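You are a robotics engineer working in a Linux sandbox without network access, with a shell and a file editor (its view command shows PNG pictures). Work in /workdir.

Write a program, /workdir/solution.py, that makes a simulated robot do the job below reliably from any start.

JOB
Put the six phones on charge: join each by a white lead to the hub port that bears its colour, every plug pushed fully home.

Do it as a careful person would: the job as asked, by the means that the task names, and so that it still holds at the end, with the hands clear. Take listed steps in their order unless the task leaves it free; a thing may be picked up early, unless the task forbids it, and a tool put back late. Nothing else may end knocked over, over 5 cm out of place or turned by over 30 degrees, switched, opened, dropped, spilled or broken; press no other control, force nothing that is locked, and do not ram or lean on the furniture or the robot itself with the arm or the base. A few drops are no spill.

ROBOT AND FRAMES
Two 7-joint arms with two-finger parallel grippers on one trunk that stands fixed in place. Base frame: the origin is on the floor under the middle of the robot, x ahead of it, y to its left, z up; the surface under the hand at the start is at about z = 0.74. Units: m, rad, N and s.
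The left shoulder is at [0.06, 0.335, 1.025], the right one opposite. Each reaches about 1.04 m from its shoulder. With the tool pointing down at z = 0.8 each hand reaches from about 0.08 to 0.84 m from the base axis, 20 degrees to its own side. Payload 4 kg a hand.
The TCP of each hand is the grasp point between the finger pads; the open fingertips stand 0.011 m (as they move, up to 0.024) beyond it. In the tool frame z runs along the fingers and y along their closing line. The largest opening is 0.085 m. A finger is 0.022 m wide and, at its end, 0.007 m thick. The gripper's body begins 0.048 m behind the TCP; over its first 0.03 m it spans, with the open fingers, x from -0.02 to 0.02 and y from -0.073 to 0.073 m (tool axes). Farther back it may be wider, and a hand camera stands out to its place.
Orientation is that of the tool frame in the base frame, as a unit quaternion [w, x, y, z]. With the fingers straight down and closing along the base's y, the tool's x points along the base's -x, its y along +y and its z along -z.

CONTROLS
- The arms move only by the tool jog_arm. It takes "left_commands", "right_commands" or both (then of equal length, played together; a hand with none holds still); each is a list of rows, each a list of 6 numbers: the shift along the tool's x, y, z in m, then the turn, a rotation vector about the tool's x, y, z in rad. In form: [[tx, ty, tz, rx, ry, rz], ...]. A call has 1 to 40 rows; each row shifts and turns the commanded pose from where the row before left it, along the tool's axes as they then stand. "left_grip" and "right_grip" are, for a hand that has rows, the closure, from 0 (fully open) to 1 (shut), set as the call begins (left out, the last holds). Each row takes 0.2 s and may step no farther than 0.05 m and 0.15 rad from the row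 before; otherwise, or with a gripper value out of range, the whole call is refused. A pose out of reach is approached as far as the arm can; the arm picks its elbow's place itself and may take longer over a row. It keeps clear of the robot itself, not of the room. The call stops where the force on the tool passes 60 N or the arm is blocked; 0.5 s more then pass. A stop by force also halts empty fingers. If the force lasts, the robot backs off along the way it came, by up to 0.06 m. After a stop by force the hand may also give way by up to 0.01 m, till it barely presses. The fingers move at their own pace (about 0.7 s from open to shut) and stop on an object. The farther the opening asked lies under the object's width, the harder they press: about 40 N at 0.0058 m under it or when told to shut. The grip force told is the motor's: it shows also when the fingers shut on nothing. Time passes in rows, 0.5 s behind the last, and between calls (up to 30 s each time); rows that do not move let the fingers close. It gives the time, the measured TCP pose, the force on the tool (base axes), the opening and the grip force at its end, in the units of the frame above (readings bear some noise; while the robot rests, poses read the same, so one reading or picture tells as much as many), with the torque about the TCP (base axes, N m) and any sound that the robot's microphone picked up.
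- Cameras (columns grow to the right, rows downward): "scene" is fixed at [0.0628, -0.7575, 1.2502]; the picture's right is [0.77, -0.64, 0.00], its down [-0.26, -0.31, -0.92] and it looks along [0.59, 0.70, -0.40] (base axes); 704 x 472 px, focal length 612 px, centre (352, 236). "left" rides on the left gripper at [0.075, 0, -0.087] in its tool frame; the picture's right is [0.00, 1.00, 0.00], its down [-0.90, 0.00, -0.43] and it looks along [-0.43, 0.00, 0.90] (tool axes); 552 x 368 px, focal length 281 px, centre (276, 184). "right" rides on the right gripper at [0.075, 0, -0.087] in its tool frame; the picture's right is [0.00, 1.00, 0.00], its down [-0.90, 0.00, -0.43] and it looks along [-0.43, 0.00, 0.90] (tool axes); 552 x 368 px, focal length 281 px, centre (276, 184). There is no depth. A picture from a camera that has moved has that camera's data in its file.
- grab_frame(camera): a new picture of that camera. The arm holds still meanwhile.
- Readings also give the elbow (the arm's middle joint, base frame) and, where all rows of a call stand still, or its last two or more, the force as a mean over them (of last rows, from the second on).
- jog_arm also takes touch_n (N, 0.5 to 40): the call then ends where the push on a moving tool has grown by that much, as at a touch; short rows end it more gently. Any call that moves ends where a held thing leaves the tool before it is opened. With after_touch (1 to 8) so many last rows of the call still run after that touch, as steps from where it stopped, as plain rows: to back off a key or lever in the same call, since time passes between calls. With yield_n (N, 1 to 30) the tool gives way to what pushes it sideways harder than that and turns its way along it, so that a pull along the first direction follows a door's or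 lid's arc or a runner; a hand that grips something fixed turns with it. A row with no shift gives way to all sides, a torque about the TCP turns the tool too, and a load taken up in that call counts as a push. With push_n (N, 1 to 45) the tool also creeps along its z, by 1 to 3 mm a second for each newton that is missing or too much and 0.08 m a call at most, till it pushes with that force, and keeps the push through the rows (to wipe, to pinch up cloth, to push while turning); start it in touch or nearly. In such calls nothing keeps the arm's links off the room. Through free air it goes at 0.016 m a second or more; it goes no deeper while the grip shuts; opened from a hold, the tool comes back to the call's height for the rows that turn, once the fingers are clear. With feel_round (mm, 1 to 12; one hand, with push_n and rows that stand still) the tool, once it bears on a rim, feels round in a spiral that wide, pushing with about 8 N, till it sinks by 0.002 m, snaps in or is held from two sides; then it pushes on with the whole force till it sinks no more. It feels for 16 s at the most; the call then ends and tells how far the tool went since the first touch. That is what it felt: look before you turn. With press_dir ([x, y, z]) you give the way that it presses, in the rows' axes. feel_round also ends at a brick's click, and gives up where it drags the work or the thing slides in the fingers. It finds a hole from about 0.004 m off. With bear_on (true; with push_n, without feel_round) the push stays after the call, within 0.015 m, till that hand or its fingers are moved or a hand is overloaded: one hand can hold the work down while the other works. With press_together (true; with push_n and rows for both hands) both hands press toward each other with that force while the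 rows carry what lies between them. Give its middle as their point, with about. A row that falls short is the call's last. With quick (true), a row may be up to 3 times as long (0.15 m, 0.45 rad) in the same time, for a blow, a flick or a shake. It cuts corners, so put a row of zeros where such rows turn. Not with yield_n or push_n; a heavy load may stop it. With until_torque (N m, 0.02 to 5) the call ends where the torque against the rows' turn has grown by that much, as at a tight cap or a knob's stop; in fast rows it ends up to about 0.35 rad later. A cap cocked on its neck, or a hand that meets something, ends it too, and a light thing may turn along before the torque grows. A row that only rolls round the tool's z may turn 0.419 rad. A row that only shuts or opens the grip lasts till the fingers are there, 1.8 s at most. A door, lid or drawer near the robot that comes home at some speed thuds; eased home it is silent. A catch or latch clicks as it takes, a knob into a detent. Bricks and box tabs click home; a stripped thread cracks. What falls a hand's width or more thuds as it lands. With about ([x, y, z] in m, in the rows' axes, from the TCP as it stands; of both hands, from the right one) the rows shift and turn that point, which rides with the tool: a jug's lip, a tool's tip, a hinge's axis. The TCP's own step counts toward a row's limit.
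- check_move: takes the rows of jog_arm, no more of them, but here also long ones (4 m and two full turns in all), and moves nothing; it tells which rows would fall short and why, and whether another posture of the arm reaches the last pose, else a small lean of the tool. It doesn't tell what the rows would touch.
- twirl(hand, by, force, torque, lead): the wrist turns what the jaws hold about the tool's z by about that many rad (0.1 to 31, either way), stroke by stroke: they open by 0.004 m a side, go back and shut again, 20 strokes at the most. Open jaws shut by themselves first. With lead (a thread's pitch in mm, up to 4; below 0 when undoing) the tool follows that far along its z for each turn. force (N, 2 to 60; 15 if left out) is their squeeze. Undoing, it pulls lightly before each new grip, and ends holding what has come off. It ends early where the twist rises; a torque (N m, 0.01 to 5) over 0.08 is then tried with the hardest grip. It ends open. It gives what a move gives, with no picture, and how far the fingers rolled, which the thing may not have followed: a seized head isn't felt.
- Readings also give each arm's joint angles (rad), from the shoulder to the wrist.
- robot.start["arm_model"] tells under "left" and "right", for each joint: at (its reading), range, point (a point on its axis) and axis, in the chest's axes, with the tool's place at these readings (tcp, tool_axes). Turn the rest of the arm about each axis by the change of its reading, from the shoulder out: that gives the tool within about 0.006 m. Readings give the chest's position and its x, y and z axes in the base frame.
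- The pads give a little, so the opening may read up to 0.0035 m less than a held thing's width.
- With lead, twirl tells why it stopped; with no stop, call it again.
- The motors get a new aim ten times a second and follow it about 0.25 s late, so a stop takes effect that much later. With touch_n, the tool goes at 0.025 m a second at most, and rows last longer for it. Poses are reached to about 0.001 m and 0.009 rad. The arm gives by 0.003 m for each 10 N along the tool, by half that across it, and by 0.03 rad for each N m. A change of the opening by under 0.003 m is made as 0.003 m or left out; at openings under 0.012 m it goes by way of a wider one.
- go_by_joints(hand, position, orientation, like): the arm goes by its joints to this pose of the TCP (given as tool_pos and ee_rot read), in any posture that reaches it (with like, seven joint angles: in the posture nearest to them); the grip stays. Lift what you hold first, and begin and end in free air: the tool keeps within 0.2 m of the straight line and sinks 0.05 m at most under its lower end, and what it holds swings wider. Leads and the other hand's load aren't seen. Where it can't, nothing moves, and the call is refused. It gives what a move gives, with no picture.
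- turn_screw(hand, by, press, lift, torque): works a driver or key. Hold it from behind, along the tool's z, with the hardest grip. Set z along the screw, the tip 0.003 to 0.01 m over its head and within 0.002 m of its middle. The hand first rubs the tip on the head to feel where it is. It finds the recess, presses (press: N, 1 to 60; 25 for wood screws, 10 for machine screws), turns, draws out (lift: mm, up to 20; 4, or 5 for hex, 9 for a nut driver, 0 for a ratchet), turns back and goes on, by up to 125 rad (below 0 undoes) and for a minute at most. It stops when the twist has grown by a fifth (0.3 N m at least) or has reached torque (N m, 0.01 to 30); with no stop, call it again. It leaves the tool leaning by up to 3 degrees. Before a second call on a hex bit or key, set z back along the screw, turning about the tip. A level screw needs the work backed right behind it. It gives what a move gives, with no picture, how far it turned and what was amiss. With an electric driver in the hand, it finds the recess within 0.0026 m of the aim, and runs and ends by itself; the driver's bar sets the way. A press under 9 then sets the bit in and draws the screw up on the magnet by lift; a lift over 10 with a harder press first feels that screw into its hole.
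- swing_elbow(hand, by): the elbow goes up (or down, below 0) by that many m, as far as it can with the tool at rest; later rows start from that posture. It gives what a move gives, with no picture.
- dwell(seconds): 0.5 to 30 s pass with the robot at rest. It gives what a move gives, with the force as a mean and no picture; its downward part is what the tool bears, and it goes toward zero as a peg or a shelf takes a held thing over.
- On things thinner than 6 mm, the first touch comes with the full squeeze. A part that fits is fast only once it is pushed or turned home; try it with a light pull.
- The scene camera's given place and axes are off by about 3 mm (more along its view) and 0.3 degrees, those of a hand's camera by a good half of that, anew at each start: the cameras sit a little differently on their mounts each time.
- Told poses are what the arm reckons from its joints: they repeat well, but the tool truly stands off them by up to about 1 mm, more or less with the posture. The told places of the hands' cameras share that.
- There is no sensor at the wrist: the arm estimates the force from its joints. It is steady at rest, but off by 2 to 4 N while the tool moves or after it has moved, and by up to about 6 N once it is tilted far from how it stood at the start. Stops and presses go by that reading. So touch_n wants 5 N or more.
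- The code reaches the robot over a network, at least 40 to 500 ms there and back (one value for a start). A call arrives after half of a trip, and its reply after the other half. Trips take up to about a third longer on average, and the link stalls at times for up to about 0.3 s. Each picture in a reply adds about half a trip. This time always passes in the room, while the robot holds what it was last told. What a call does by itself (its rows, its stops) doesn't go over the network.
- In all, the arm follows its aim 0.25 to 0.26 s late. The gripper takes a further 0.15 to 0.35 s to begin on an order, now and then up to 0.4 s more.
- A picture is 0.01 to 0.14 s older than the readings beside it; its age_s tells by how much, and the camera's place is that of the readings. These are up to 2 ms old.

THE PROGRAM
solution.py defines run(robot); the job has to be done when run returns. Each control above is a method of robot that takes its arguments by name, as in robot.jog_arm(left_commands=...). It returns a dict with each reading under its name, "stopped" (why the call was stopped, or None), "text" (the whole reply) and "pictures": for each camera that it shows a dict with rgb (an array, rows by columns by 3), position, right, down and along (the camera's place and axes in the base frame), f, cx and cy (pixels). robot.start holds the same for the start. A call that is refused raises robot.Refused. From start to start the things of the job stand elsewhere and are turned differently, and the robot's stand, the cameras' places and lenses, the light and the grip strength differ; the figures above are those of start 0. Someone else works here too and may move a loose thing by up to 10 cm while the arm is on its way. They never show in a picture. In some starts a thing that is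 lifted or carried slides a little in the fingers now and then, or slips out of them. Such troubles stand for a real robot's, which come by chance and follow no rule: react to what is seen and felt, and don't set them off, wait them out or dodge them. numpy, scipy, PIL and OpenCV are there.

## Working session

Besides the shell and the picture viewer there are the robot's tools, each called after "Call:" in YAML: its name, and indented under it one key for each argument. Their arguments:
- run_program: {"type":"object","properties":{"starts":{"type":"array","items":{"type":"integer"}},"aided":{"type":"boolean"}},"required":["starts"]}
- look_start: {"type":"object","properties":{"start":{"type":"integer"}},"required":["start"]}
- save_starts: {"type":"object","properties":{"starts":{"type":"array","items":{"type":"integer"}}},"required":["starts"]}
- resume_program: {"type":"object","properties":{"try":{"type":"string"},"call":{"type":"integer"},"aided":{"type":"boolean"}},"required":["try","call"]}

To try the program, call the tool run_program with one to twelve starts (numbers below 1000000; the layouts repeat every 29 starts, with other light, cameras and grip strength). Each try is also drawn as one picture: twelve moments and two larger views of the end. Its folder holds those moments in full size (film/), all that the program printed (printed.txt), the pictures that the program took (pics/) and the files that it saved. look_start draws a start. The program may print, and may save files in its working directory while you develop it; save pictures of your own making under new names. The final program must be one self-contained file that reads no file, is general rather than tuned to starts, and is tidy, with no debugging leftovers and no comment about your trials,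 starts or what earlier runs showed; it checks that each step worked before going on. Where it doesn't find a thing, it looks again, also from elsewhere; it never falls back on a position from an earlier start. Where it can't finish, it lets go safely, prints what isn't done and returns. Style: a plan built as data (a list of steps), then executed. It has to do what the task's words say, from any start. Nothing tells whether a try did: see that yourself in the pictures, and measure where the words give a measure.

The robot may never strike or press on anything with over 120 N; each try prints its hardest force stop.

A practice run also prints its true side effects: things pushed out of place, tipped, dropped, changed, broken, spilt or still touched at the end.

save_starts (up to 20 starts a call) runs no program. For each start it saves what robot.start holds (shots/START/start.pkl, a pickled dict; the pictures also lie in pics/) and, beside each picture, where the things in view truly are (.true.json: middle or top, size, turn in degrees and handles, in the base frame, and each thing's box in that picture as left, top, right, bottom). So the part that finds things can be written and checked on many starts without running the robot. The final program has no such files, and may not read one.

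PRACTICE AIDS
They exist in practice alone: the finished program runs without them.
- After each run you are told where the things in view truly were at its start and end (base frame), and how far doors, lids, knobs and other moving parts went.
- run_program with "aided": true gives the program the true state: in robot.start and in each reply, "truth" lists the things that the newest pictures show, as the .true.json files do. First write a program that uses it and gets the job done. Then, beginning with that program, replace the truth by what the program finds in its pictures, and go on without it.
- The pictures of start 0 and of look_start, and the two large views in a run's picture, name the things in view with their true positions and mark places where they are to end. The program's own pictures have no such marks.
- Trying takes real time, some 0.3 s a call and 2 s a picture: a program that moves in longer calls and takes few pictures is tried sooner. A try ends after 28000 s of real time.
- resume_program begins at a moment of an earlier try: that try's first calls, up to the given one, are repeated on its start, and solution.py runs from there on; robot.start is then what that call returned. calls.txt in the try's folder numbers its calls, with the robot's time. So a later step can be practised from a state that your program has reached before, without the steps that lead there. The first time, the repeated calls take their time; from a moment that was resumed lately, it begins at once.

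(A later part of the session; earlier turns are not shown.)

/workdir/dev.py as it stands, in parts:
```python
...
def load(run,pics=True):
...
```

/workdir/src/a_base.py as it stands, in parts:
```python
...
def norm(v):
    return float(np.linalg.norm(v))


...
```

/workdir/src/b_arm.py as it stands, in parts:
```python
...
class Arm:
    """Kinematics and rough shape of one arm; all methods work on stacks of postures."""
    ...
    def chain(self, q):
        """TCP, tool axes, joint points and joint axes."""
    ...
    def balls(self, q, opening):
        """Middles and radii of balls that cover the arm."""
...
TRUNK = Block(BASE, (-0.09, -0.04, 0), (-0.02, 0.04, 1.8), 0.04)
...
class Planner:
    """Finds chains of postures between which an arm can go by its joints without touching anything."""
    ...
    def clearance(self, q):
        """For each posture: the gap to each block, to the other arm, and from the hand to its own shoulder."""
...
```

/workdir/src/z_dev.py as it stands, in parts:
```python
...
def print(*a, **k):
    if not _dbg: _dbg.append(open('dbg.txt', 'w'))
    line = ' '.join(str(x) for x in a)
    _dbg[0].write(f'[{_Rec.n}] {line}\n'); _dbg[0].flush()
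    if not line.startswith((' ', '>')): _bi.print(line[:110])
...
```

```bash
cd /workdir && cat src/h_plan.py src/z_dev.py; cat mock.py; cat t9.py; cat t19.py
```

```text
# ---------------------------------------------------------------- the plan

@dataclass
class Step:
    name: str
    done: object    # tells whether the step's aim holds
    do: object


def steps_for(job, colour):
    left, right = job.rig.hands

    def in_phone():
        return (colour, SMALL) in job.plugged

    return [
        Step("pick a lead up", lambda: in_phone() or left.plug or right.plug, job.pick_up),
        Step("take its other plug", lambda: in_phone() or (left.plug and right.plug), job.hand_over),
        Step("hold both plugs tip first", lambda: in_phone() or (well_held(left) and well_held(right)), job.grip_anew),
        Step(f"plug into the {colour} phone", in_phone, lambda: job.plug_phone(colour)),
        Step(f"plug into the {colour} port", lambda: (colour, LARGE) in job.plugged, lambda: job.plug_hub(colour)),
    ]


def execute(job, steps, patience):
    """Do the first step whose aim doesn't hold, till all hold; tell whether they do."""
    job.setbacks = 0
    for _ in range(len(steps) + 2 * patience):
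        step = next((step for step in steps if not step.done()), None)
        if step is None:
            return True
        print('>', step.name, job.rig.reading['t']); _snap(job)  # DEV
        try:
            step.do()
        except Setback as setback:
            print(f"{step.name}: {setback}")
            job.setbacks += 1
            if job.setbacks > patience:
                break
    return False


def run(robot):
    job = Job(robot)
    job.measure_cameras()
    job.survey()
    carry_on(job)


def carry_on(job):
    for colour in job.colours():
        if (colour, LARGE) not in job.plugged and not execute(job, steps_for(job, colour), 6):
            print("GAVE UP", colour)
            return
    for hand in job.rig.hands:
        job.park(hand)
    print("ALL DONE", job.rig.reading['t'])




# ---- development shim
import pickle as _pk, time as _tm, traceback as _tb, builtins as _bi, sys as _sys
_dbg = []
def print(*a, **k):
    if not _dbg: _dbg.append(open('dbg.txt', 'w'))
    line = ' '.join(str(x) for x in a)
    _dbg[0].write(f'[{_Rec.n}] {line}\n'); _dbg[0].flush()
    if not line.startswith((' ', '>')): _bi.print(line[:110])
class _Rec:
    n = 0
    def __init__(s, r):
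        s._r = r; s.start = r.start; s.Refused = r.Refused; s.f = open('log.pkl', 'wb'); _pk.dump(('start', {}, r.start), s.f)
        s.truth = r.start.get('truth')
    def __getattr__(s, name):
        def f(**k):
            _Rec.n += 1
            try: rep = getattr(s._r, name)(**k)
            except s._r.Refused as e:
                _pk.dump((name, k, str(e)), s.f); s.f.flush(); print('   REFUSED', name, str(e)[:150]); raise
            d = dict(rep)
            if name != 'grab_frame': d.pop('pictures', None); d.pop('truth', None)
            else: d['pictures'] = {c: dict(p, rgb=cv2.imencode('.png', p['rgb'])[1]) for c, p in d['pictures'].items()}
            _pk.dump((name, k, d), s.f); s.f.flush()
            if rep.get('truth') is not None: s.truth = rep['truth']
            if rep.get('stopped') and 'touch_n' not in k: print('   STOPPED', name, rep['stopped'][:150])
            return rep
        return f
def _true(self, kind, near, r=.1):
    T=[x for x in (self.rig.robot.truth or []) if x['name'].startswith(kind.name) and x['centre'][2]>.755 and norm(np.array(x['centre'])-near)<r]
    return min(T,key=lambda x:norm(np.array(x['centre'])-near)) if T else None
def _report(self, what, plug, kind, share, hand=None):
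    c=plug.point([0,0,-.011]);x=_true(self,kind,c,.03);o=''
    if x: o=f"err {((c-x['centre'])*1e3).round(1)} yaw {wrap(bearing(plug.rot[:,1])-x['yaw'],180):.0f} tilt {np.degrees(np.arccos(-plug.rot[2,2])):.0f}/{x.get('tilt')}"
    if hand: p=hand.pose.inverse()*plug;o+=f" moved {((p.pos-hand.plug.pos)*1e3).round(1)} grip {(p.local(PAD_CORNER)*1e3).round(1)} lean {lean_of(p):.0f}"
    print('   ',what,round(share,2),o)
Job.report=_report
_sight=Job.sight_hanging
def _sh(self,taker,station):
    try: p,views=_sight(self,taker,station)
    except NoWay: raise
    except Setback:
        x=_true(self,taker.kind,station)
        print('   unseen',round(hanging_plug.share,2),x and (((np.array(x['centre'])-.011*Z-station)*1e3).round(),x['yaw'],x.get('tilt')));raise
    d=p.rot.T@-Z;print('   hang',taker.name,((p.pos-station)*1e3).round(),'ypr',np.round([wrap(bearing(p.rot[:,1])-90-self.facing(taker)),pitch_of(p),np.degrees(np.arcsin(d[1]))]))
    self.report('far',p,taker.kind,hanging_plug.share)
    return p,views
Job.sight_hanging=_sh
_run = run
def run(robot):
    np.set_printoptions(precision=4, suppress=True, linewidth=170)
    try: _run(_Rec(robot))
    except Exception: print('ERROR', _tb.format_exc()); _tb.print_exc(file=_sys.stdout)
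def _restore(robot, run, call):
    f = open(f'/workdir/runs/{run}/log.pkl', 'rb'); st = {}
    for i in range(call + 1):
        r = _pk.load(f)[2]
        if not isinstance(r, str): st.update(r)
    st.update(robot.start); robot.start = st
def _pp(p): return None if p is None else (p.pos, p.rot)
def _snap(job):
    d = dict(hub=_pp(job.hub), holes={(c, k.name): p for (c, k), p in job.holes.items()}, plugged=[(c, k.name) for c, k in job.plugged], tried=job.tried,
             bare=[(h.name, s) for h, s in job.bare], hands=[(h.mount, _pp(h.plug)) for h in job.rig.hands])
    with open('state.pkl', 'ab') as f: _pk.dump((_Rec.n, d), f)
def _resume(robot, run, call):
    _restore(robot, run, call); f = open(f'/workdir/runs/{run}/state.pkl', 'rb'); job = Job(robot); K = dict(large=LARGE, small=SMALL)
    while f.peek(1):
        n, x = _pk.load(f)
        if n <= call: d = x
    job.hub = Pose(*d['hub']); job.table = job.hub.shifted(-HUB_HEIGHT * Z); job.tried = d['tried']
    job.holes = {(c, K[k]): p for (c, k), p in d['holes'].items()}; job.bare = {(getattr(job.rig, h), s) for h, s in d['bare']}
    job.plugged = {(c, K[k]) for c, k in d['plugged']}; job.map_obstacles()
    for h, (m, p) in zip(job.rig.hands, d['hands']): h.mount, h.plug = m, p and Pose(*p)
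    return job
"""kinematic mock: no contact, no pictures"""
from dev import *
import dev,builtins
class Mock:
    class Refused(Exception): pass
    def __init__(s,start,verbose=False):
        d=pickle.load(open(f'/workdir/shots/{start}/start.pkl','rb'));s.start={k:v for k,v in d.items() if k!='pictures'};s.st=dict(s.start);s.v=verbose
        s.arm={h:Arm(d['arm_model'][h],np.array(d['chest position'])) for h in('left','right')};s.t=0;s.n=0;s.minmargin=9
    def set(s,h,q):
        p,R=s.arm[h].chain(q[None])[:2];x,y,z,w=Rotation.from_matrix(R[0]).as_quat()
        s.st.update({h+'_joint angles':q.tolist(),h+'_tool_pos':p[0].tolist(),h+'_ee_rot':[w,x,y,z],'t':round(s.t,1),'stopped':None,'text':''});return dict(s.st)
    def go_by_joints(s,hand,position,orientation,like):
        q=np.array(like);dq=np.abs(q-s.st[hand+'_joint angles']);s.t+=.9+dq.max()/.35;s.n+=1
        if s.v:
            f=sys._getframe(3)
            while f.f_code.co_name in('go','look_down','go_together','go_any','_travel','follow'): f=f.f_back
            print(f'{f.f_code.co_name:10s}',hand[0],np.round(position,2),q.round(2),'dq',dq.max().round(2),'J',dq.argmax()+1)
        return s.set(hand,q)
    def jog_arm(s,**k):
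        h='left' if 'left_commands' in k else 'right';q=np.array(s.st[h+'_joint angles']);P=toolpose(s.st,h);A=s.arm[h]
        for r in k[h+'_commands']:
            P=P*Pose(np.array(r[:3]),Rotation.from_rotvec(r[3:]).as_matrix());s.t+=.2
            for _ in range(8):
                m,J=A._miss(q[None],P);q=np.clip(q+J[0].T@np.linalg.solve(J[0]@J[0].T+1e-5*np.eye(6),m[0]),A.low,A.high)
            if norm(m[0])>(.03 if sys._getframe(3).f_code.co_name=='let_hang' else 1e-3): raise Setback(f'jog fell short {h} {P.pos} {q}')
        s.t+=.7
        if h+'_grip' in k: s.st[h+'_width']=max(.085*(1-k[h+'_grip']),getattr(s,'w',None) or (.016 if h=='left' else .012));s.t+=.6
        return dict(s.set(h,q),stopped='touch' if 'touch_n' in k else None)
    def dwell(s,seconds): s.t+=seconds;return s.set('left',np.array(s.st['left_joint angles']))
    def grab_frame(s,camera): s.t+=.4;return {'pictures':{camera:dict(rgb=np.zeros((4,4,3),np.uint8),right=X,down=Y,along=Z,f=1,cx=1,cy=1)}}
STAND={0:(.522,-.05),1:(.422,-.05),2:(.472,0),3:(.422,.05),4:(.372,-.05),5:(.372,0),7:(.522,-.15),12:(.372,-.15),18:(.422,-.1),27:(.522,-.1),28:(.372,-.1),21:(.422,0),13:(.522,0)}
SOCK=dict(red=(.078,.088,.1147),yellow=(.078,0,.1147),blue=(.078,-.088,.1147),purple=(.14,.088,.1367),orange=(.14,0,.1367),green=(.14,-.088,.1367))
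def stub_site(start):
    H=Pose(vec(*STAND[start],.781),np.eye(3))
    dev.find_hub=lambda v:H;dev.measure_hub=lambda v,r:H;dev.find_mount=lambda s,t:CAMERA
    dev.find_sockets=lambda v,h:[H.point(p) for p in SOCK.values()]
    dev.read_colours=lambda v,h,s:{**{(c,LARGE):H.point([0,y,0]) for c,y in zip('blue green yellow orange red purple'.split(),PORT_ROW)},**{(c,SMALL):H.point(p) for c,p in SOCK.items()}}
    dev.locate_hole=lambda v,near,k,r:near.pos
    return H
def true_plugs(start):
    out=[]
    for s in range(start,90,29):
        for f in glob.glob(f'/workdir/shots/{s}/pics/*.true.json'):
            d=json.load(open(f));d=d if isinstance(d,list) else d.get('things',d)
            for x in d:
                if 'plug' in x['name'] and all(norm(np.array(x['centre'])-p.pos)>.005 for p in out):
                    out.append(Sighting(LARGE if x['name'][0]=='l' else SMALL,np.array(x['centre']),x['yaw']+90,.9,0))
    return out
from mock import *
import traceback
from multiprocessing import Pool
def one(start,verbose,colours):
    H=stub_site(start);r=Mock(start,verbose);j=Job(r);L,R=j.rig.hands
    P=true_plugs(start)
    dev.lying_plugs=lambda v,a,hx,hy,hid:[p for p in P if (np.abs(a.local(p.pos)[:2])<(hx,hy)).all()]
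    dev.hanging_plug=lambda v,near,k:Pose(near,underhand(j.facing(L if k is LARGE else R),0))
    dev.follow_plug=lambda v,k,last,f:(last,1);dev.refit_hanging=lambda v,k,last:(last,1)
    dev.spot_hole=lambda v,near,k,r:near.pos;dev.spot_hole.c=1
    Job.report=lambda *a:None;Job.push_home=lambda s,h,m:(h.jog(s.tool_for(h,m).shifted(-.007*Z)),True)[1]
    Job.feel_rim=lambda s,h,m:s.tool_for(h,m)
    dev.print=lambda *a,**k:None
    j.measure_cameras();j.survey()
    for n,colour in enumerate(colours):
        side=1 if n<3 else -1;kind=LARGE if n<3 else SMALL
        mine=[p for p in true_plugs(start) if p.kind is kind and side*H.local(p.pos)[1]>0]
        P[:]=[mine[n%3] if n%3<len(mine) else Sighting(kind,H.point([.12+.06*(n%3),(.36-.08*(n%3))*side,-.037]),0,.9,0)];j.bare.clear()
        j.pick_up();j.tried=[]
        if n%3==0 and 'lay' in sys.argv:
            h=L if n<3 else R;j.lay_out(h);P[:]=[Sighting(kind,H.point([-.05,.3*side,-.037]),180,.9,0)];j.pick_up();j.tried=[]
        j.hand_over()
        if n%3==1 and 'lay' in sys.argv:
            h=R if n<3 else L;p=h.pose*h.plug;q=p.turned(turn(p.rot[:,1],0),p.pos);h.plug=held_at(55);j.straighten(h);j.let_hang(h);j.take(h,j.station_for(h))
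        j.grip_anew();j.plug_phone(colour);j.plug_hub(colour)
    return r.t,r.n
def go(s):
    t=time.time()
    try: builtins.print(s,STAND[s],one(s,'v' in sys.argv,'purple red orange yellow green blue'.split()),round(time.time()-t),flush=True)
    except Setback as e: builtins.print(s,STAND[s],e,[f'{f.name}:{f.lineno}' for f in traceback.extract_tb(e.__traceback__)][2:-1],flush=True)
if __name__=='__main__':
    with Pool(2) as P: P.map(go,[int(a) for a in sys.argv[1:] if a.isdigit()] or list(STAND),1)
from dev import *
def seq(run,a,b):
    L=load('runs/'+run,False);st=dict(L[0][2])
    for i,(n,k,r) in enumerate(L[:b]):
        if isinstance(r,str): print(i,'refused',n);continue
        st.update(r)
        if i>=a and n!='grab_frame':
            l,r_=toolpose(st,'left'),toolpose(st,'right');h=k.get('hand') or ('left' if 'left_commands' in k else 'right');P=toolpose(st,h)
            print(i,n[:3],h[0],P.pos.round(2),'z',P.rot[:,2].round(1),'x',P.rot[:,0].round(1),'d',round(norm(l.pos-r_.pos),3),np.round(st[h+'_joint angles'],1),np.round(st['left_ft_force']),np.round(st['right_ft_force']))
if __name__=='__main__': seq(sys.argv[1],int(sys.argv[2]),int(sys.argv[3]))
```

```bash
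cd /workdir && for s in 2 4 8; do echo "== $s"; grep -n "REFUSED" runs/021_start$s/dbg.txt | head -8; done; for s in 0 2 3 4 5 6 7 8 9 10 11 12; do echo -n "$s: "; grep -c REFUSED runs/021_start$s/dbg.txt; done; cat dev.py | head -60
```

```text
== 2
20:[78]    REFUSED go_by_joints it found no way there; nothing moved
36:[110]    REFUSED go_by_joints it found no way there; nothing moved
68:[203]    REFUSED go_by_joints it found no way there; nothing moved
69:[205]    REFUSED go_by_joints it found no way there; nothing moved
72:[209]    REFUSED go_by_joints it found no way there; nothing moved
87:[246]    REFUSED go_by_joints it found no way there; nothing moved
120:[345]    REFUSED go_by_joints it found no way there; nothing moved
121:[348]    REFUSED go_by_joints it found no way there; nothing moved
== 4
5:[26]    REFUSED go_by_joints it found no way there; nothing moved
6:[29]    REFUSED go_by_joints it found no way there; nothing moved
7:[30]    REFUSED go_by_joints it found no way there; nothing moved
14:[55]    REFUSED go_by_joints it found no way there; nothing moved
35:[116]    REFUSED go_by_joints it found no way there; nothing moved
68:[206]    REFUSED go_by_joints it found no way there; nothing moved
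89:[264]    REFUSED go_by_joints it found no way there; nothing moved
123:[356]    REFUSED go_by_joints it found no way there; nothing moved
== 8
34:[106]    REFUSED go_by_joints it found no way there; nothing moved
76:[214]    REFUSED go_by_joints it found no way there; nothing moved
77:[216]    REFUSED go_by_joints it found no way there; nothing moved
80:[220]    REFUSED go_by_joints it found no way there; nothing moved
95:[257]    REFUSED go_by_joints it found no way there; nothing moved
125:[346]    REFUSED go_by_joints it found no way there; nothing moved
175:[493]    REFUSED go_by_joints it found no way there; nothing moved
207:[576]    REFUSED go_by_joints it found no way there; nothing moved
0: 1
2: 23
3: 12
4: 30
5: 23
6: 12
7: 7
8: 22
9: 18
10: 13
11: 17
12: 9
import glob,pickle,time,sys,json
exec(''.join(open(f).read() for f in sorted(glob.glob('/workdir/src/[a-y]_*.py'))))
np.set_printoptions(precision=4,suppress=True,linewidth=170)
def load(run,pics=True):
    out=[];f=open(run+'/log.pkl','rb')
    while True:
        try: out.append(pickle.load(f))
        except EOFError: return out
        r=out[-1][2]
        if pics and not isinstance(r,str):
            for p in (r.get('pictures') or {}).values():
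                if p['rgb'].ndim<3: p['rgb']=cv2.imdecode(p['rgb'],1)
def toolpose(d,h):
    q=d[h+'_ee_rot'];return Pose(np.array(d[h+'_tool_pos']),Rotation.from_quat([*q[1:],q[0]]).as_matrix())
def views(run):
    "all pictures of a run: (call number, hand, View, readings, truth)"
    L=load(run);st=dict(L[0][2]);out=[];mount={}
    for i,(n,k,r) in enumerate(L):
        if isinstance(r,str): continue
        st.update(r)
        if n=='grab_frame' and k['camera']!='scene':
            h=k['camera'];T=toolpose(st,h);shot=r['pictures'][h]
            if mount.get(h) is None and st[h+'_width']>.084: mount[h]=find_mount(shot,T)
            m=mount.get(h)
            out.append((i,h,View(shot,T.point(CAMERA if m is None else m)),dict(st),r.get('truth')))
    return out
def mont(ims,cols,f='v/m1.png',scale=1,names=None):
    ims=[cv2.resize(np.clip(i if i.ndim==3 else np.dstack([i]*3),0,255).astype(np.uint8),None,fx=scale,fy=scale,interpolation=cv2.INTER_CUBIC if scale>=1 else cv2.INTER_AREA)[...,::-1].copy() for i in ims]
    h=max(i.shape[0] for i in ims);w=max(i.shape[1] for i in ims)
    W=np.zeros((h*((len(ims)+cols-1)//cols),w*min(cols,len(ims)),3),np.uint8)
    for k,i in enumerate(ims):
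        if names: cv2.putText(i,str(names[k]),(3,13),0,0.45,(0,255,255),1)
        W[k//cols*h:k//cols*h+i.shape[0],k%cols*w:k%cols*w+i.shape[1]]=i
    cv2.imwrite(f,W)
def shots(run):
    "pictures of a resumed run: (call, hand, rgb, readings, truth)"
    L=load(run);st=dict(L[0][2]);out=[]
    for i,(n,k,r) in enumerate(L):
        if isinstance(r,str): continue
        st.update(r)
        if n=='grab_frame': out.append((i,k['camera'],r['pictures'][k['camera']]['rgb'],dict(st),r.get('truth')))
    return out
def draw(view,kind,pose,half=45,scale=3,tip=True):
    c=view.project(pose.point([0,0,-.011])).round().astype(int)
    M=np.float32([[scale,0,-(c[0]-half)*scale],[0,scale,-(c[1]-half)*scale]])
    im=cv2.warpAffine(np.clip(view.rgb,0,255).astype(np.uint8),M,(2*half*scale,)*2,flags=cv2.INTER_CUBIC)
    a,b,n,_=plug_outline(kind,pose.local(view.eye));P=(a+b)/2
    t,w,l=kind.tip
    for p in view.project(pose.point(P))@M[:,:2].T+M[:,2]: cv2.circle(im,tuple((p*16).astype(int)),16,(255,0,0),-1,cv2.LINE_AA,4)
    for p in view.project(pose.point([[t/2,w/2,l],[t/2,-w/2,l]]))@M[:,:2].T+M[:,2]: cv2.circle(im,tuple((p*16).astype(int)),16,(0,255,0),-1,cv2.LINE_AA,4)
    return im
def angles(p):
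    "yaw of the wide axis, pitch, roll"
    d=p.rot.T@-Z
    return np.round([bearing(-p.rot[:,0]),np.degrees(np.arcsin(d[0])),np.degrees(np.arcsin(d[1]))],1)
```

```bash
cd /workdir && export OMP_NUM_THREADS=1 OPENBLAS_NUM_THREADS=1 && cat > t28.py <<'E'
from dev import *
rows=[]
for run in sorted(glob.glob('runs/021_start*'))+sorted(glob.glob('runs/020_start*')):
    try: L=load(run,False)
    except Exception as e: continue
    st=dict(L[0][2]);arm={h:Arm(st['arm_model'][h],np.array(st['chest position'])) for h in('left','right')}
    for i,(n,k,r) in enumerate(L):
        if n=='go_by_joints':
            h=k['hand'];o='left' if h=='right' else 'right'
            rows.append(dict(run=run,i=i,h=h,q0=np.array(st[h+'_joint angles']),q1=np.array(k['like']),qo=np.array(st[o+'_joint angles']),w=st[h+'_width'],wo=st[o+'_width'],ref=isinstance(r,str),msg=r if isinstance(r,str) else '',qe=None if isinstance(r,str) else np.array(r[h+'_joint angles']),arm=(st['arm_model'],st['chest position']) ))
        if not isinstance(r,str): st.update(r)
pickle.dump(rows,open('v/gbj.pkl','wb'))
import collections
print(len(rows),collections.Counter(r['msg'] for r in rows))
E
python3 t28.py
cat > t29.py <<'E'
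from dev import *
rows=pickle.load(open('v/gbj.pkl','rb'))
F=[]
for r in rows:
    am,ch=r['arm'];h=r['h'];o='left' if h=='right' else 'right'
    A,B=Arm(am[h],np.array(ch)),Arm(am[o],np.array(ch))
    m,rad=B.balls(r['qo'][None],r['wo']);P=Planner(A,r['w'],[TRUNK],(m[0],rad),9)
    q=np.linspace(r['q0'],r['q1'],20);g=P.clearance(q)
    tcp=A.chain(q)[0];line=tcp[-1]-tcp[0];s=np.clip((tcp-tcp[0])@line/(line@line+1e-9),0,1)
    stray=np.linalg.norm(tcp-tcp[0]-np.outer(s,line),axis=1).max();sink=min(tcp[0,2],tcp[-1,2])-tcp[:,2].min()
    room=np.minimum(r['q1']-A.low,A.high-r['q1']).min();room0=np.minimum(r['q0']-A.low,A.high-r['q0']).min()
    F.append([r['ref'],*g.min(0),stray,sink,np.abs(r['q1']-r['q0']).max(),room,room0,abs(r['q1'][5]),abs(r['q1'][1]),r['q1'][3]])
F=np.array(F);np.save('v/gbjF.npy',F)
for k,n in enumerate('trunk other self stray sink dq room room0 |q6| |q2| q4'.split(),1):
    print(n,'ok',np.percentile(F[F[:,0]==0,k],[0,1,10,50,90,99,100]).round(3),'ref',np.percentile(F[F[:,0]==1,k],[0,10,50,90,100]).round(3))
E
python3 t29.py
```

```text
3428 Counter({'': 3241, 'it found no way there; nothing moved': 187})
trunk ok [-0.004  0.015  0.086  0.229  0.267  0.289  0.33 ] ref [-0.007  0.046  0.185  0.254  0.276]
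other ok [-0.002  0.006  0.109  0.179  0.486  0.59   0.664] ref [-0.002  0.083  0.183  0.39   0.601]
self ok [0.094 0.109 0.169 0.267 0.371 0.471 0.55 ] ref [0.127 0.164 0.229 0.285 0.443]
stray ok [0.    0.    0.    0.011 0.047 0.146 0.152] ref [0.003 0.007 0.029 0.054 0.06 ]
sink ok [0.    0.    0.    0.    0.01  0.033 0.042] ref [0.    0.    0.    0.023 0.042]
dq ok [0.003 0.008 0.142 0.71  1.56  4.321 5.71 ] ref [0.299 0.507 1.015 1.469 3.04 ]
room ok [0.041 0.077 0.183 0.482 0.809 1.005 1.23 ] ref [0.045 0.187 0.446 0.71  0.867]
room0 ok [0.019 0.077 0.188 0.489 0.805 1.013 1.232] ref [0.04  0.11  0.334 0.616 1.091]
|q6| ok [0.002 0.097 0.426 0.966 1.627 1.92  1.994] ref [0.059 0.11  0.548 1.336 1.859]
|q2| ok [0.001 0.006 0.068 0.349 0.636 0.861 1.064] ref [0.007 0.046 0.304 0.562 0.759]
q4 ok [0.488 0.882 1.309 1.855 2.236 2.433 2.489] ref [1.044 1.446 1.939 2.291 2.486]
```

```bash
cd /workdir && export OMP_NUM_THREADS=1 OPENBLAS_NUM_THREADS=1 && cat > t30.py <<'E'
from dev import *
rows=pickle.load(open('v/gbj.pkl','rb'));F=np.load('v/gbjF.npy')
seen=set()
np.set_printoptions(precision=2,suppress=True,linewidth=200)
out=[]
for r,f in zip(rows,F):
    if r['ref']:
        key=(r['h'],tuple(r['q0'].round(1)),tuple(r['q1'].round(1)))
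        if key in seen: continue
        seen.add(key);out.append((f[6],r,f))
out.sort(key=lambda x:x[0])
for _,r,f in out[:45]:
    print(r['run'][-8:],r['i'],r['h'][0],r['q0'],r['q1']-r['q0'],f[1:6].round(3))
print(len(out))
d=np.array([np.abs(r['qe']-r['q1']).max() for r in rows if not r['ref']]);print(np.percentile(d,[50,90,99,100]))
E
python3 t30.py
```

```text
1_start2 205 r [-1.43 -0.15 -1.59  1.82 -0.59  0.83 -2.32] [-0.13 -0.3  -0.14 -0.1  -0.16 -0.02 -0.3 ] [ 0.07 -0.    0.3   0.01  0.  ]
1_start5 230 r [-0.89 -0.86 -1.3   2.2  -1.32  0.24 -2.43] [-0.    0.1  -0.08 -0.07 -0.33 -0.18  0.35] [-0.01  0.26  0.24  0.    0.  ]
1_start8 216 r [-1.42 -0.2  -1.53  1.82 -0.67  0.87 -2.25] [-0.15 -0.26 -0.19 -0.09 -0.1  -0.05 -0.35] [ 0.07 -0.    0.3   0.01  0.  ]
1_start4 767 r [-0.26 -0.32 -0.74  2.4  -1.74  0.18 -1.55] [ 0.48  0.17  0.37 -0.24 -0.43 -0.48  0.27] [0.18 0.15 0.17 0.01 0.  ]
1_start8 623 r [ 1.37  0.16  0.99  2.13 -1.98  0.2  -1.19] [-0.41  0.11 -0.5  -0.34 -0.36 -0.51  0.21] [0.19 0.15 0.27 0.01 0.  ]
1_start2 618 r [ 1.44  0.17  1.07  2.14 -1.95  0.22 -1.23] [-0.44  0.11 -0.54 -0.34 -0.38 -0.51  0.23] [0.18 0.15 0.27 0.01 0.  ]
1_start2 203 r [-1.29  0.12 -1.41  1.91 -0.47  0.88 -1.98] [-0.27 -0.57 -0.31 -0.19 -0.28 -0.06 -0.63] [ 0.07 -0.    0.26  0.03  0.  ]
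_start10 119 l [ 0.13 -0.05 -0.01  2.47 -1.79  0.38 -1.11] [ 0.47 -0.01  0.06 -0.1  -0.64 -0.48  0.22] [0.24 0.36 0.16 0.02 0.  ]
_start11 118 l [ 0.19 -0.05  0.06  2.47 -1.78  0.38 -1.11] [ 0.41 -0.   -0.   -0.1  -0.66 -0.48  0.25] [0.24 0.36 0.16 0.02 0.  ]
1_start5 229 r [-0.89 -0.86 -1.3   2.2  -1.32  0.24 -2.43] [-0.    0.21 -0.16 -0.14 -0.66 -0.35  0.7 ] [-0.01  0.26  0.24  0.01  0.  ]
_start10 638 l [-0.58  0.2  -1.05  2.22 -1.18  0.18 -1.55] [ 0.16  0.19 -0.25  0.16  0.47 -0.71 -0.7 ] [0.26 0.28 0.18 0.03 0.02]
1_start3 381 l [ 1.48 -0.32  1.49  2.4  -1.11  0.36 -1.36] [ 0.23  0.1  -0.43  0.01 -0.71 -0.64 -0.08] [0.27 0.38 0.18 0.03 0.  ]
1_start3 108 l [-1.78  0.3  -1.61  2.41 -1.21  0.36 -1.29] [ 0.28  0.16 -0.34 -0.   -0.66 -0.71  0.2 ] [0.27 0.46 0.16 0.03 0.  ]
_start12 354 r [-0.   -0.23  0.03  2.44 -1.54  0.45 -1.27] [-0.22  0.29 -0.67 -0.32 -0.32 -0.71  0.02] [0.24 0.16 0.16 0.01 0.  ]
_start11 625 l [-0.58  0.2  -1.05  2.22 -1.19  0.2  -1.54] [ 0.15  0.19 -0.26  0.17  0.48 -0.71 -0.72] [0.26 0.29 0.18 0.03 0.02]
_start10 761 l [-0.53  0.21 -1.02  2.21 -1.22  0.18 -1.52] [ 0.18  0.2  -0.25  0.15  0.47 -0.72 -0.72] [0.25 0.27 0.18 0.03 0.02]
_start11 749 l [-0.53  0.2  -1.02  2.22 -1.25  0.17 -1.51] [ 0.19  0.2  -0.25  0.15  0.49 -0.73 -0.73] [0.25 0.27 0.18 0.03 0.03]
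1_start9 771 r [ 0.43 -0.21  0.04  2.42 -1.46  0.54 -1.28] [ 0.33 -0.01 -0.02  0.01  0.11 -0.73 -0.63] [0.22 0.11 0.17 0.02 0.02]
_start12 250 l [ 0.4  -0.07 -0.01  2.48 -1.96  0.3  -1.01] [ 0.67  0.15  0.01 -0.25  0.03 -0.74 -0.75] [0.16 0.24 0.15 0.01 0.01]
1_start3 481 r [ 0.55 -0.01  0.01  2.25 -1.6   0.42 -1.24] [ 0.4   0.12  0.   -0.11  0.15 -0.77 -0.7 ] [0.19 0.21 0.23 0.02 0.02]
1_start6 363 r [ 0.42 -0.15  0.04  2.37 -1.48  0.55 -1.25] [ 0.36  0.1  -0.03 -0.08  0.25 -0.76 -0.8 ] [0.21 0.18 0.19 0.03 0.02]
1_start4 545 l [ 0.24 -0.08 -0.09  2.48 -1.82  0.35 -1.1 ] [ 0.8   0.14  0.1  -0.22 -0.12 -0.77 -0.63] [0.17 0.25 0.15 0.01 0.01]
_start11 470 r [ 0.51 -0.06  0.1   2.29 -1.52  0.51 -1.24] [ 0.27  0.04 -0.09 -0.03  0.28 -0.73 -0.81] [0.21 0.17 0.21 0.03 0.03]
1_start4 708 r [-1.78  0.35 -1.75  1.3  -0.61  1.13  0.99] [-0.18 -0.54  0.78  0.1  -0.82  0.69  0.36] [0.18 0.5  0.43 0.04 0.04]
1_start2 78 r [ 1.65  0.51  1.27  1.91 -1.23  0.18 -2.38] [-0.47 -0.07 -0.83 -0.23 -0.85 -0.64  0.84] [0.06 0.2  0.34 0.02 0.  ]
1_start9 100 l [-1.53  0.16 -2.15  2.01 -0.46  0.91 -1.93] [-0.64 -0.56  0.82 -0.08 -0.48  0.7   0.86] [0.16 0.03 0.21 0.03 0.03]
_start10 488 r [ 0.48 -0.04  0.07  2.29 -1.56  0.51 -1.2 ] [ 0.3   0.03 -0.05 -0.04  0.35 -0.73 -0.87] [0.21 0.17 0.21 0.03 0.03]
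_start11 248 l [-0.22  0.02 -0.09  2.38 -1.43  0.65 -1.15] [ 0.87 -0.04  0.1  -0.05 -0.7  -0.81 -0.11] [0.23 0.34 0.18 0.04 0.  ]
1_start6 118 l [ 1.43 -0.45  1.42  2.13 -0.12  0.78 -1.97] [ 0.53  0.88  0.18 -0.18 -0.43  0.21 -0.81] [0.07 0.28 0.2  0.01 0.  ]
1_start5 226 r [-0.71 -0.56 -1.29  2.18 -1.4   0.05 -2.29] [ 0.57  0.59  0.03  0.01  0.13 -0.89 -0.01] [0.06 0.27 0.24 0.01 0.  ]
_start10 230 r [-1.1  -0.43 -1.41  2.06 -0.97  0.44 -2.47] [-0.04  0.12 -0.32  0.08 -0.89 -0.5   0.78] [0.08 0.23 0.25 0.02 0.  ]
_start11 568 l [ 1.92  0.38  1.65  1.79 -0.8   1.32 -1.69] [-0.18 -0.56 -0.55 -0.48  0.9   0.53 -0.49] [0.09 0.01 0.28 0.03 0.  ]
1_start2 110 l [-1.02  0.25 -0.81  2.2  -1.18  0.61 -1.22] [-0.04  0.09 -0.76  0.07 -0.63 -0.9  -0.01] [0.27 0.41 0.21 0.04 0.  ]
_start10 266 l [-0.23  0.02 -0.11  2.39 -1.46  0.65 -1.12] [ 0.9  -0.04  0.12 -0.06 -0.64 -0.81 -0.18] [0.23 0.33 0.18 0.03 0.  ]
1_start3 517 l [-0.28  0.02 -0.1   2.38 -1.41  0.69 -1.13] [ 0.9  -0.06  0.12 -0.03 -0.8  -0.81 -0.02] [0.23 0.35 0.18 0.04 0.  ]
_start11 502 l [ 0.04  0.04 -0.23  2.36 -1.73  0.39 -1.13] [ 0.01  0.19 -0.74 -0.2  -0.05 -0.91 -0.6 ] [0.22 0.25 0.19 0.02 0.02]
_start10 520 l [ 0.1   0.04 -0.17  2.36 -1.73  0.38 -1.14] [-0.04  0.19 -0.79 -0.2  -0.05 -0.91 -0.6 ] [0.21 0.25 0.19 0.02 0.02]
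1_start8 493 r [ 0.36  0.07 -0.06  2.18 -1.54  0.51 -1.23] [-0.44  0.16 -0.9  -0.09  0.2  -0.91 -0.63] [0.25 0.24 0.25 0.03 0.03]
1_start2 478 r [ 0.34  0.08 -0.07  2.15 -1.52  0.52 -1.24] [-0.41  0.15 -0.87 -0.07  0.19 -0.92 -0.62] [0.25 0.24 0.26 0.03 0.03]
1_start3 606 r [ 0.48 -0.01  0.08  2.25 -1.52  0.52 -1.23] [ 0.21  0.08 -0.08 -0.08  0.43 -0.68 -0.92] [0.23 0.17 0.23 0.03 0.03]
1_start2 345 r [-0.32  0.08  0.02  2.15 -1.18  1.09 -1.06] [ 0.68 -0.01 -0.03  0.01 -0.94 -0.95  0.12] [0.25 0.08 0.23 0.04 0.  ]
1_start4 766 r [-0.26 -0.32 -0.74  2.4  -1.74  0.18 -1.55] [ 0.96  0.33  0.74 -0.48 -0.86 -0.96  0.54] [0.18 0.15 0.17 0.06 0.  ]
1_start3 243 l [-1.45  0.21 -1.03  2.29 -1.09  0.73 -1.16] [-0.06  0.12 -0.91  0.12 -0.83 -0.97  0.04] [0.27 0.43 0.17 0.05 0.  ]
_start11 165 l [ 0.18  0.46 -0.02  1.84 -0.1   0.49  0.24] [-0.46 -0.44  0.03 -0.55 -0.98  0.72  0.9 ] [0.26 0.46 0.35 0.06 0.  ]
_start11 212 r [-1.11 -0.43 -1.41  2.05 -0.97  0.45 -2.48] [-0.03  0.13 -0.32  0.08 -0.98 -0.51  0.88] [0.08 0.23 0.26 0.03 0.  ]
124
[0.03 0.08 0.24 1.2 ]
```

```bash
cd /workdir && export OMP_NUM_THREADS=1 OPENBLAS_NUM_THREADS=1 && cat > t31.py <<'E'
from dev import *
rows=pickle.load(open('v/gbj.pkl','rb'));F=np.load('v/gbjF.npy')
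np.set_printoptions(precision=2,suppress=True,linewidth=200)
q0=np.array([r['q0'] for r in rows]);q1=np.array([r['q1'] for r in rows]);ref=F[:,0]>0
c6=q0[:,5]*q1[:,5]<0;c2=q0[:,1]*q1[:,1]<0
near=(F[:,1]<0.0)|(F[:,2]<0.015)
for name,m in (('cross6 +to-',c6&(q1[:,5]<0)),('cross6 -to+',c6&(q1[:,5]>0)),('both neg',~c6&(q1[:,5]<0)),('pos, near',~c6&(q1[:,5]>0)&near),('pos, cross2',~c6&(q1[:,5]>0)&~near&c2),('pos rest',~c6&(q1[:,5]>0)&~near&~c2)):
    print(name,m.sum(),ref[m].sum())
m=~c6&(q1[:,5]>0)&~near&ref
seen=set()
for k in np.where(m)[0]:
    r=rows[k];key=(r['h'],tuple(r['q0'].round(0)),tuple(r['q1'].round(0)))
    if key in seen: continue
    seen.add(key);print(r['run'][-8:],r['i'],r['h'][0],r['q0'],r['q1'],F[k,1:6].round(3))
print('accepted +to-')
for k in np.where(c6&(q1[:,5]<0)&~ref)[0][::6][:25]:
    r=rows[k];print(r['run'][-8:],r['i'],r['h'][0],r['q0'],r['q1'],r['qe']-r['q1'])
E
python3 t31.py
```

```text
cross6 +to- 222 117
cross6 -to+ 106 0
both neg 636 8
pos, near 124 14
pos, cross2 408 11
pos rest 1932 37
1_start0 65 l [-0.9   0.24 -0.74  1.54 -1.04  1.66  1.76] [-0.37  0.23  0.01  1.72 -0.34  1.34 -1.09] [0.27 0.17 0.25 0.04 0.  ]
_start10 608 r [ 0.33 -0.03  0.07  2.27 -1.46  0.64 -1.21] [ 0.5  -0.01  0.03  2.26 -2.67  0.1  -0.44] [0.25 0.1  0.22 0.04 0.  ]
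_start11 26 l [-0.3   0.37 -0.55  2.08  0.33  0.42 -0.12] [-0.51 -0.1   0.01  1.42 -1.16  1.42  1.24] [0.23 0.49 0.27 0.06 0.  ]
_start11 165 l [ 0.18  0.46 -0.02  1.84 -0.1   0.49  0.24] [-0.28  0.03  0.01  1.29 -1.08  1.21  1.14] [0.26 0.46 0.35 0.06 0.  ]
_start11 675 r [-0.41  0.49 -0.43  1.85  0.13  0.51  0.3 ] [-1.14  0.22 -0.72  1.13 -0.99  1.38  1.2 ] [0.27 0.58 0.34 0.06 0.  ]
_start12 51 l [-0.18  0.44 -1.01  2.35 -0.58  0.15 -1.72] [ 0.97  0.56  0.    2.08 -1.64  0.33 -0.98] [0.19 0.18 0.19 0.02 0.  ]
_start12 150 l [ 0.11 -0.12  0.04  1.44 -0.87  0.93  0.92] [ 1.06 -0.59 -0.07  1.67  0.38  0.9  -0.39] [0.18 0.36 0.36 0.05 0.04]
_start12 329 l [-0.2   0.45 -1.03  2.34 -0.46  0.17 -1.83] [ 0.97  0.56  0.    2.08 -1.64  0.33 -0.98] [0.18 0.18 0.19 0.02 0.  ]
1_start2 345 r [-0.32  0.08  0.02  2.15 -1.18  1.09 -1.06] [ 0.36  0.07 -0.01  2.16 -2.12  0.14 -0.93] [0.25 0.08 0.23 0.04 0.  ]
1_start3 289 l [-0.04  0.45 -0.01  1.87 -0.26  0.52  0.59] [ 1.86 -0.15  2.31  1.21 -1.04  1.39  1.22] [0.22 0.53 0.34 0.06 0.  ]
1_start4 26 l [ 0.11  0.36 -0.01  2.02 -0.18  0.43  0.39] [ 1.48  0.15  2.23  1.4  -1.34  1.61  1.3 ] [0.19 0.5  0.29 0.06 0.  ]
1_start4 29 l [ 1.4   0.17  2.19  1.4  -1.37  1.64  1.31] [ 0.07 -0.57  0.18  1.66 -0.82  1.21  0.86] [0.19 0.48 0.35 0.05 0.03]
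1_start4 30 l [ 1.4   0.17  2.19  1.4  -1.37  1.64  1.31] [ 0.73 -0.2   1.18  1.53 -1.09  1.42  1.08] [0.19 0.51 0.41 0.04 0.01]
1_start4 490 r [-0.18  0.44 -1.    2.35 -0.59  0.16 -1.7 ] [ 0.97  0.56  0.    2.08 -1.63  0.34 -0.99] [0.18 0.18 0.19 0.02 0.  ]
1_start4 708 r [-1.78  0.35 -1.75  1.3  -0.61  1.13  0.99] [-1.96 -0.19 -0.97  1.4  -1.43  1.82  1.36] [0.18 0.5  0.43 0.04 0.04]
1_start6 118 l [ 1.43 -0.45  1.42  2.13 -0.12  0.78 -1.97] [ 1.96  0.43  1.6   1.95 -0.55  0.99 -2.78] [0.07 0.28 0.2  0.01 0.  ]
1_start7 44 l [-0.72  0.21 -0.85  1.59 -1.09  1.38  1.67] [-0.3   0.22  0.01  1.85 -0.6   1.33 -1.04] [0.27 0.18 0.23 0.04 0.  ]
1_start7 172 l [-0.7   0.21 -0.87  1.59 -1.08  1.35  1.65] [-0.07  0.24  0.01  1.66 -0.36  1.29 -1.39] [0.26 0.21 0.29 0.03 0.  ]
1_start7 570 r [-0.91  0.24 -0.73  1.53 -1.04  1.68  1.76] [-0.56  0.34  0.    1.69 -0.51  1.48 -0.87] [0.27 0.19 0.25 0.03 0.  ]
1_start8 576 r [-0.26  0.57 -0.36  1.69  0.14  0.58  0.23] [-0.84  0.27 -0.55  1.04 -0.94  1.28  1.13] [0.28 0.55 0.38 0.05 0.  ]
1_start9 26 l [ 0.12  0.31 -0.01  2.1  -0.18  0.39  0.37] [-2.82  0.12 -2.38  1.41 -1.05  1.36  1.21] [0.24 0.49 0.27 0.06 0.  ]
1_start9 29 l [-2.63  0.14 -2.25  1.4  -1.01  1.32  1.19] [-0.95 -0.24 -0.21  1.24 -1.3   1.7   1.01] [0.16 0.51 0.44 0.03 0.02]
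1_start9 30 l [-2.63  0.14 -2.25  1.4  -1.01  1.32  1.19] [-1.79 -0.05 -1.23  1.32 -1.15  1.51  1.1 ] [0.22 0.56 0.44 0.01 0.01]
1_start9 100 l [-1.53  0.16 -2.15  2.01 -0.46  0.91 -1.93] [-2.17 -0.4  -1.32  1.93 -0.94  1.62 -1.07] [0.16 0.03 0.21 0.03 0.03]
1_start9 367 r [ 0.27 -0.21  0.72  2.38 -1.    1.09 -1.09] [ 0.51 -0.2   0.08  2.41 -2.33  0.08 -0.75] [0.25 0.12 0.13 0.06 0.  ]
1_start9 465 r [-0.55  0.41 -0.51  2.01  0.09  0.45  0.38] [ 1.47 -0.12  2.12  1.25 -1.1   1.56  1.3 ] [0.24 0.6  0.29 0.05 0.  ]
1_start9 467 r [ 0.41  0.14  0.74  1.62 -0.48  1.    0.81] [ 1.47 -0.12  2.12  1.25 -1.1   1.56  1.3 ] [0.24 0.6  0.38 0.02 0.  ]
1_start9 618 r [-0.2   0.45 -1.03  2.35 -0.49  0.15 -1.81] [ 0.97  0.56  0.    2.08 -1.64  0.33 -0.98] [0.18 0.18 0.19 0.02 0.  ]
accepted +to-
_start10 81 r [-1.28 -0.14 -1.64  2.21 -1.93  0.23 -1.22] [-0.54  0.07 -1.18  2.03 -1.96 -0.21 -1.3 ] [ 0.   -0.    0.01  0.    0.    0.01  0.  ]
_start10 490 r [ 0.56 -0.03 -0.04  2.28 -1.42  0.15 -1.6 ] [ 0.78 -0.01  0.01  2.25 -1.22 -0.22 -2.07] [-0.13  0.   -0.14 -0.    0.02 -0.01 -0.02]
_start11 82 r [-1.24 -0.15 -1.59  2.22 -1.94  0.24 -1.22] [-0.65  0.12 -1.36  2.03 -1.88 -0.3  -1.35] [ 0.02 -0.01  0.03 -0.   -0.03  0.02  0.03]
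_start11 472 r [ 0.57 -0.04 -0.01  2.27 -1.36  0.15 -1.66] [ 0.78 -0.02  0.01  2.26 -1.24 -0.22 -2.05] [-0.12  0.   -0.12 -0.    0.02 -0.   -0.02]
_start12 75 r [ 0.35 -0.17  0.    2.4  -1.98  0.17 -1.05] [ 0.55  0.03  0.    2.04 -2.28 -0.33 -1.04] [-0.06  0.   -0.07 -0.    0.02 -0.   -0.02]
_start12 387 l [-0.74  0.37 -1.18  2.15 -0.78  0.47 -1.51] [-0.68  0.55 -1.47  2.4  -0.34 -0.28 -2.22] [ 0.    0.01 -0.01  0.   -0.04 -0.01  0.04]
1_start2 377 l [-0.8   0.24 -0.75  2.13 -1.05  0.58 -1.33] [-1.08  0.71 -1.59  2.36 -0.86 -0.32 -1.62] [ 0.   -0.   -0.    0.    0.01 -0.01 -0.01]
1_start3 335 l [ 0.91  0.42 -0.02  2.06 -0.79  0.26 -2.02] [ 0.74  0.54 -0.43  2.13 -1.12 -0.21 -1.96] [-0.    0.   -0.01  0.   -0.02 -0.    0.01]
1_start3 653 l [-0.01  0.03 -0.16  2.39 -1.66  0.46 -1.13] [ 0.79  0.05  0.01  2.26 -1.97 -0.25 -1.52] [-0.09  0.   -0.09 -0.    0.01 -0.01 -0.02]
1_start4 379 r [ 0.4  -0.18  0.02  2.39 -2.01  0.13 -1.04] [ 0.76  0.25  0.    1.64 -2.59 -0.86 -1.04] [ 0.01  0.    0.01  0.01  0.    0.01 -0.  ]
1_start4 755 r [ 1.11  0.38  0.02  2.18 -1.05  0.09 -1.67] [ 1.28  0.51 -0.01  2.29 -0.46 -0.39 -2.43] [-0.03  0.   -0.05  0.   -0.05 -0.01  0.06]
1_start6 212 r [-0.95 -0.41 -1.22  1.97 -0.66  0.78 -2.68] [-0.94 -0.17 -1.83  2.39 -0.92 -0.52 -2.67] [ 0.05 -0.02  0.07 -0.    0.02  0.03 -0.02]
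1_start6 610 r [-0.35 -0.18 -0.79  2.34 -1.98  0.17 -1.2 ] [-0.27  0.02 -0.85  2.06 -2.19 -0.34 -1.14] [ 0.03 -0.    0.03 -0.   -0.01  0.    0.01]
1_start7 241 l [-0.44  0.33 -0.62  1.99 -0.99  0.43 -1.53] [-0.66  0.6  -1.28  2.2  -0.68 -0.33 -1.93] [-0.    0.   -0.   -0.   -0.01  0.01  0.01]
1_start7 813 l [ 0.38  0.41 -0.01  1.61 -0.58  0.7  -2.12] [-0.13  0.69 -1.09  1.94 -0.94 -0.36 -1.7 ] [ 0.01 -0.01  0.02 -0.    0.02  0.03 -0.03]
1_start8 381 l [-0.82  0.25 -0.78  2.13 -1.03  0.57 -1.34] [-1.08  0.71 -1.59  2.37 -0.85 -0.33 -1.63] [-0.   -0.    0.   -0.    0.    0.01 -0.  ]
1_start9 269 l [-0.94  0.07 -1.29  2.44 -1.58  0.14 -1.4 ] [-0.9   0.3  -1.93  2.39 -1.71 -0.61 -1.76] [-0.01 -0.01 -0.   -0.   -0.01  0.01  0.01]
1_start9 679 l [ 0.38  0.1   0.06  2.3  -1.48  0.63 -1.18] [ 0.99  0.12  0.    2.18 -2.05 -0.23 -1.47] [-0.08  0.   -0.09 -0.    0.02 -0.01 -0.01]
```

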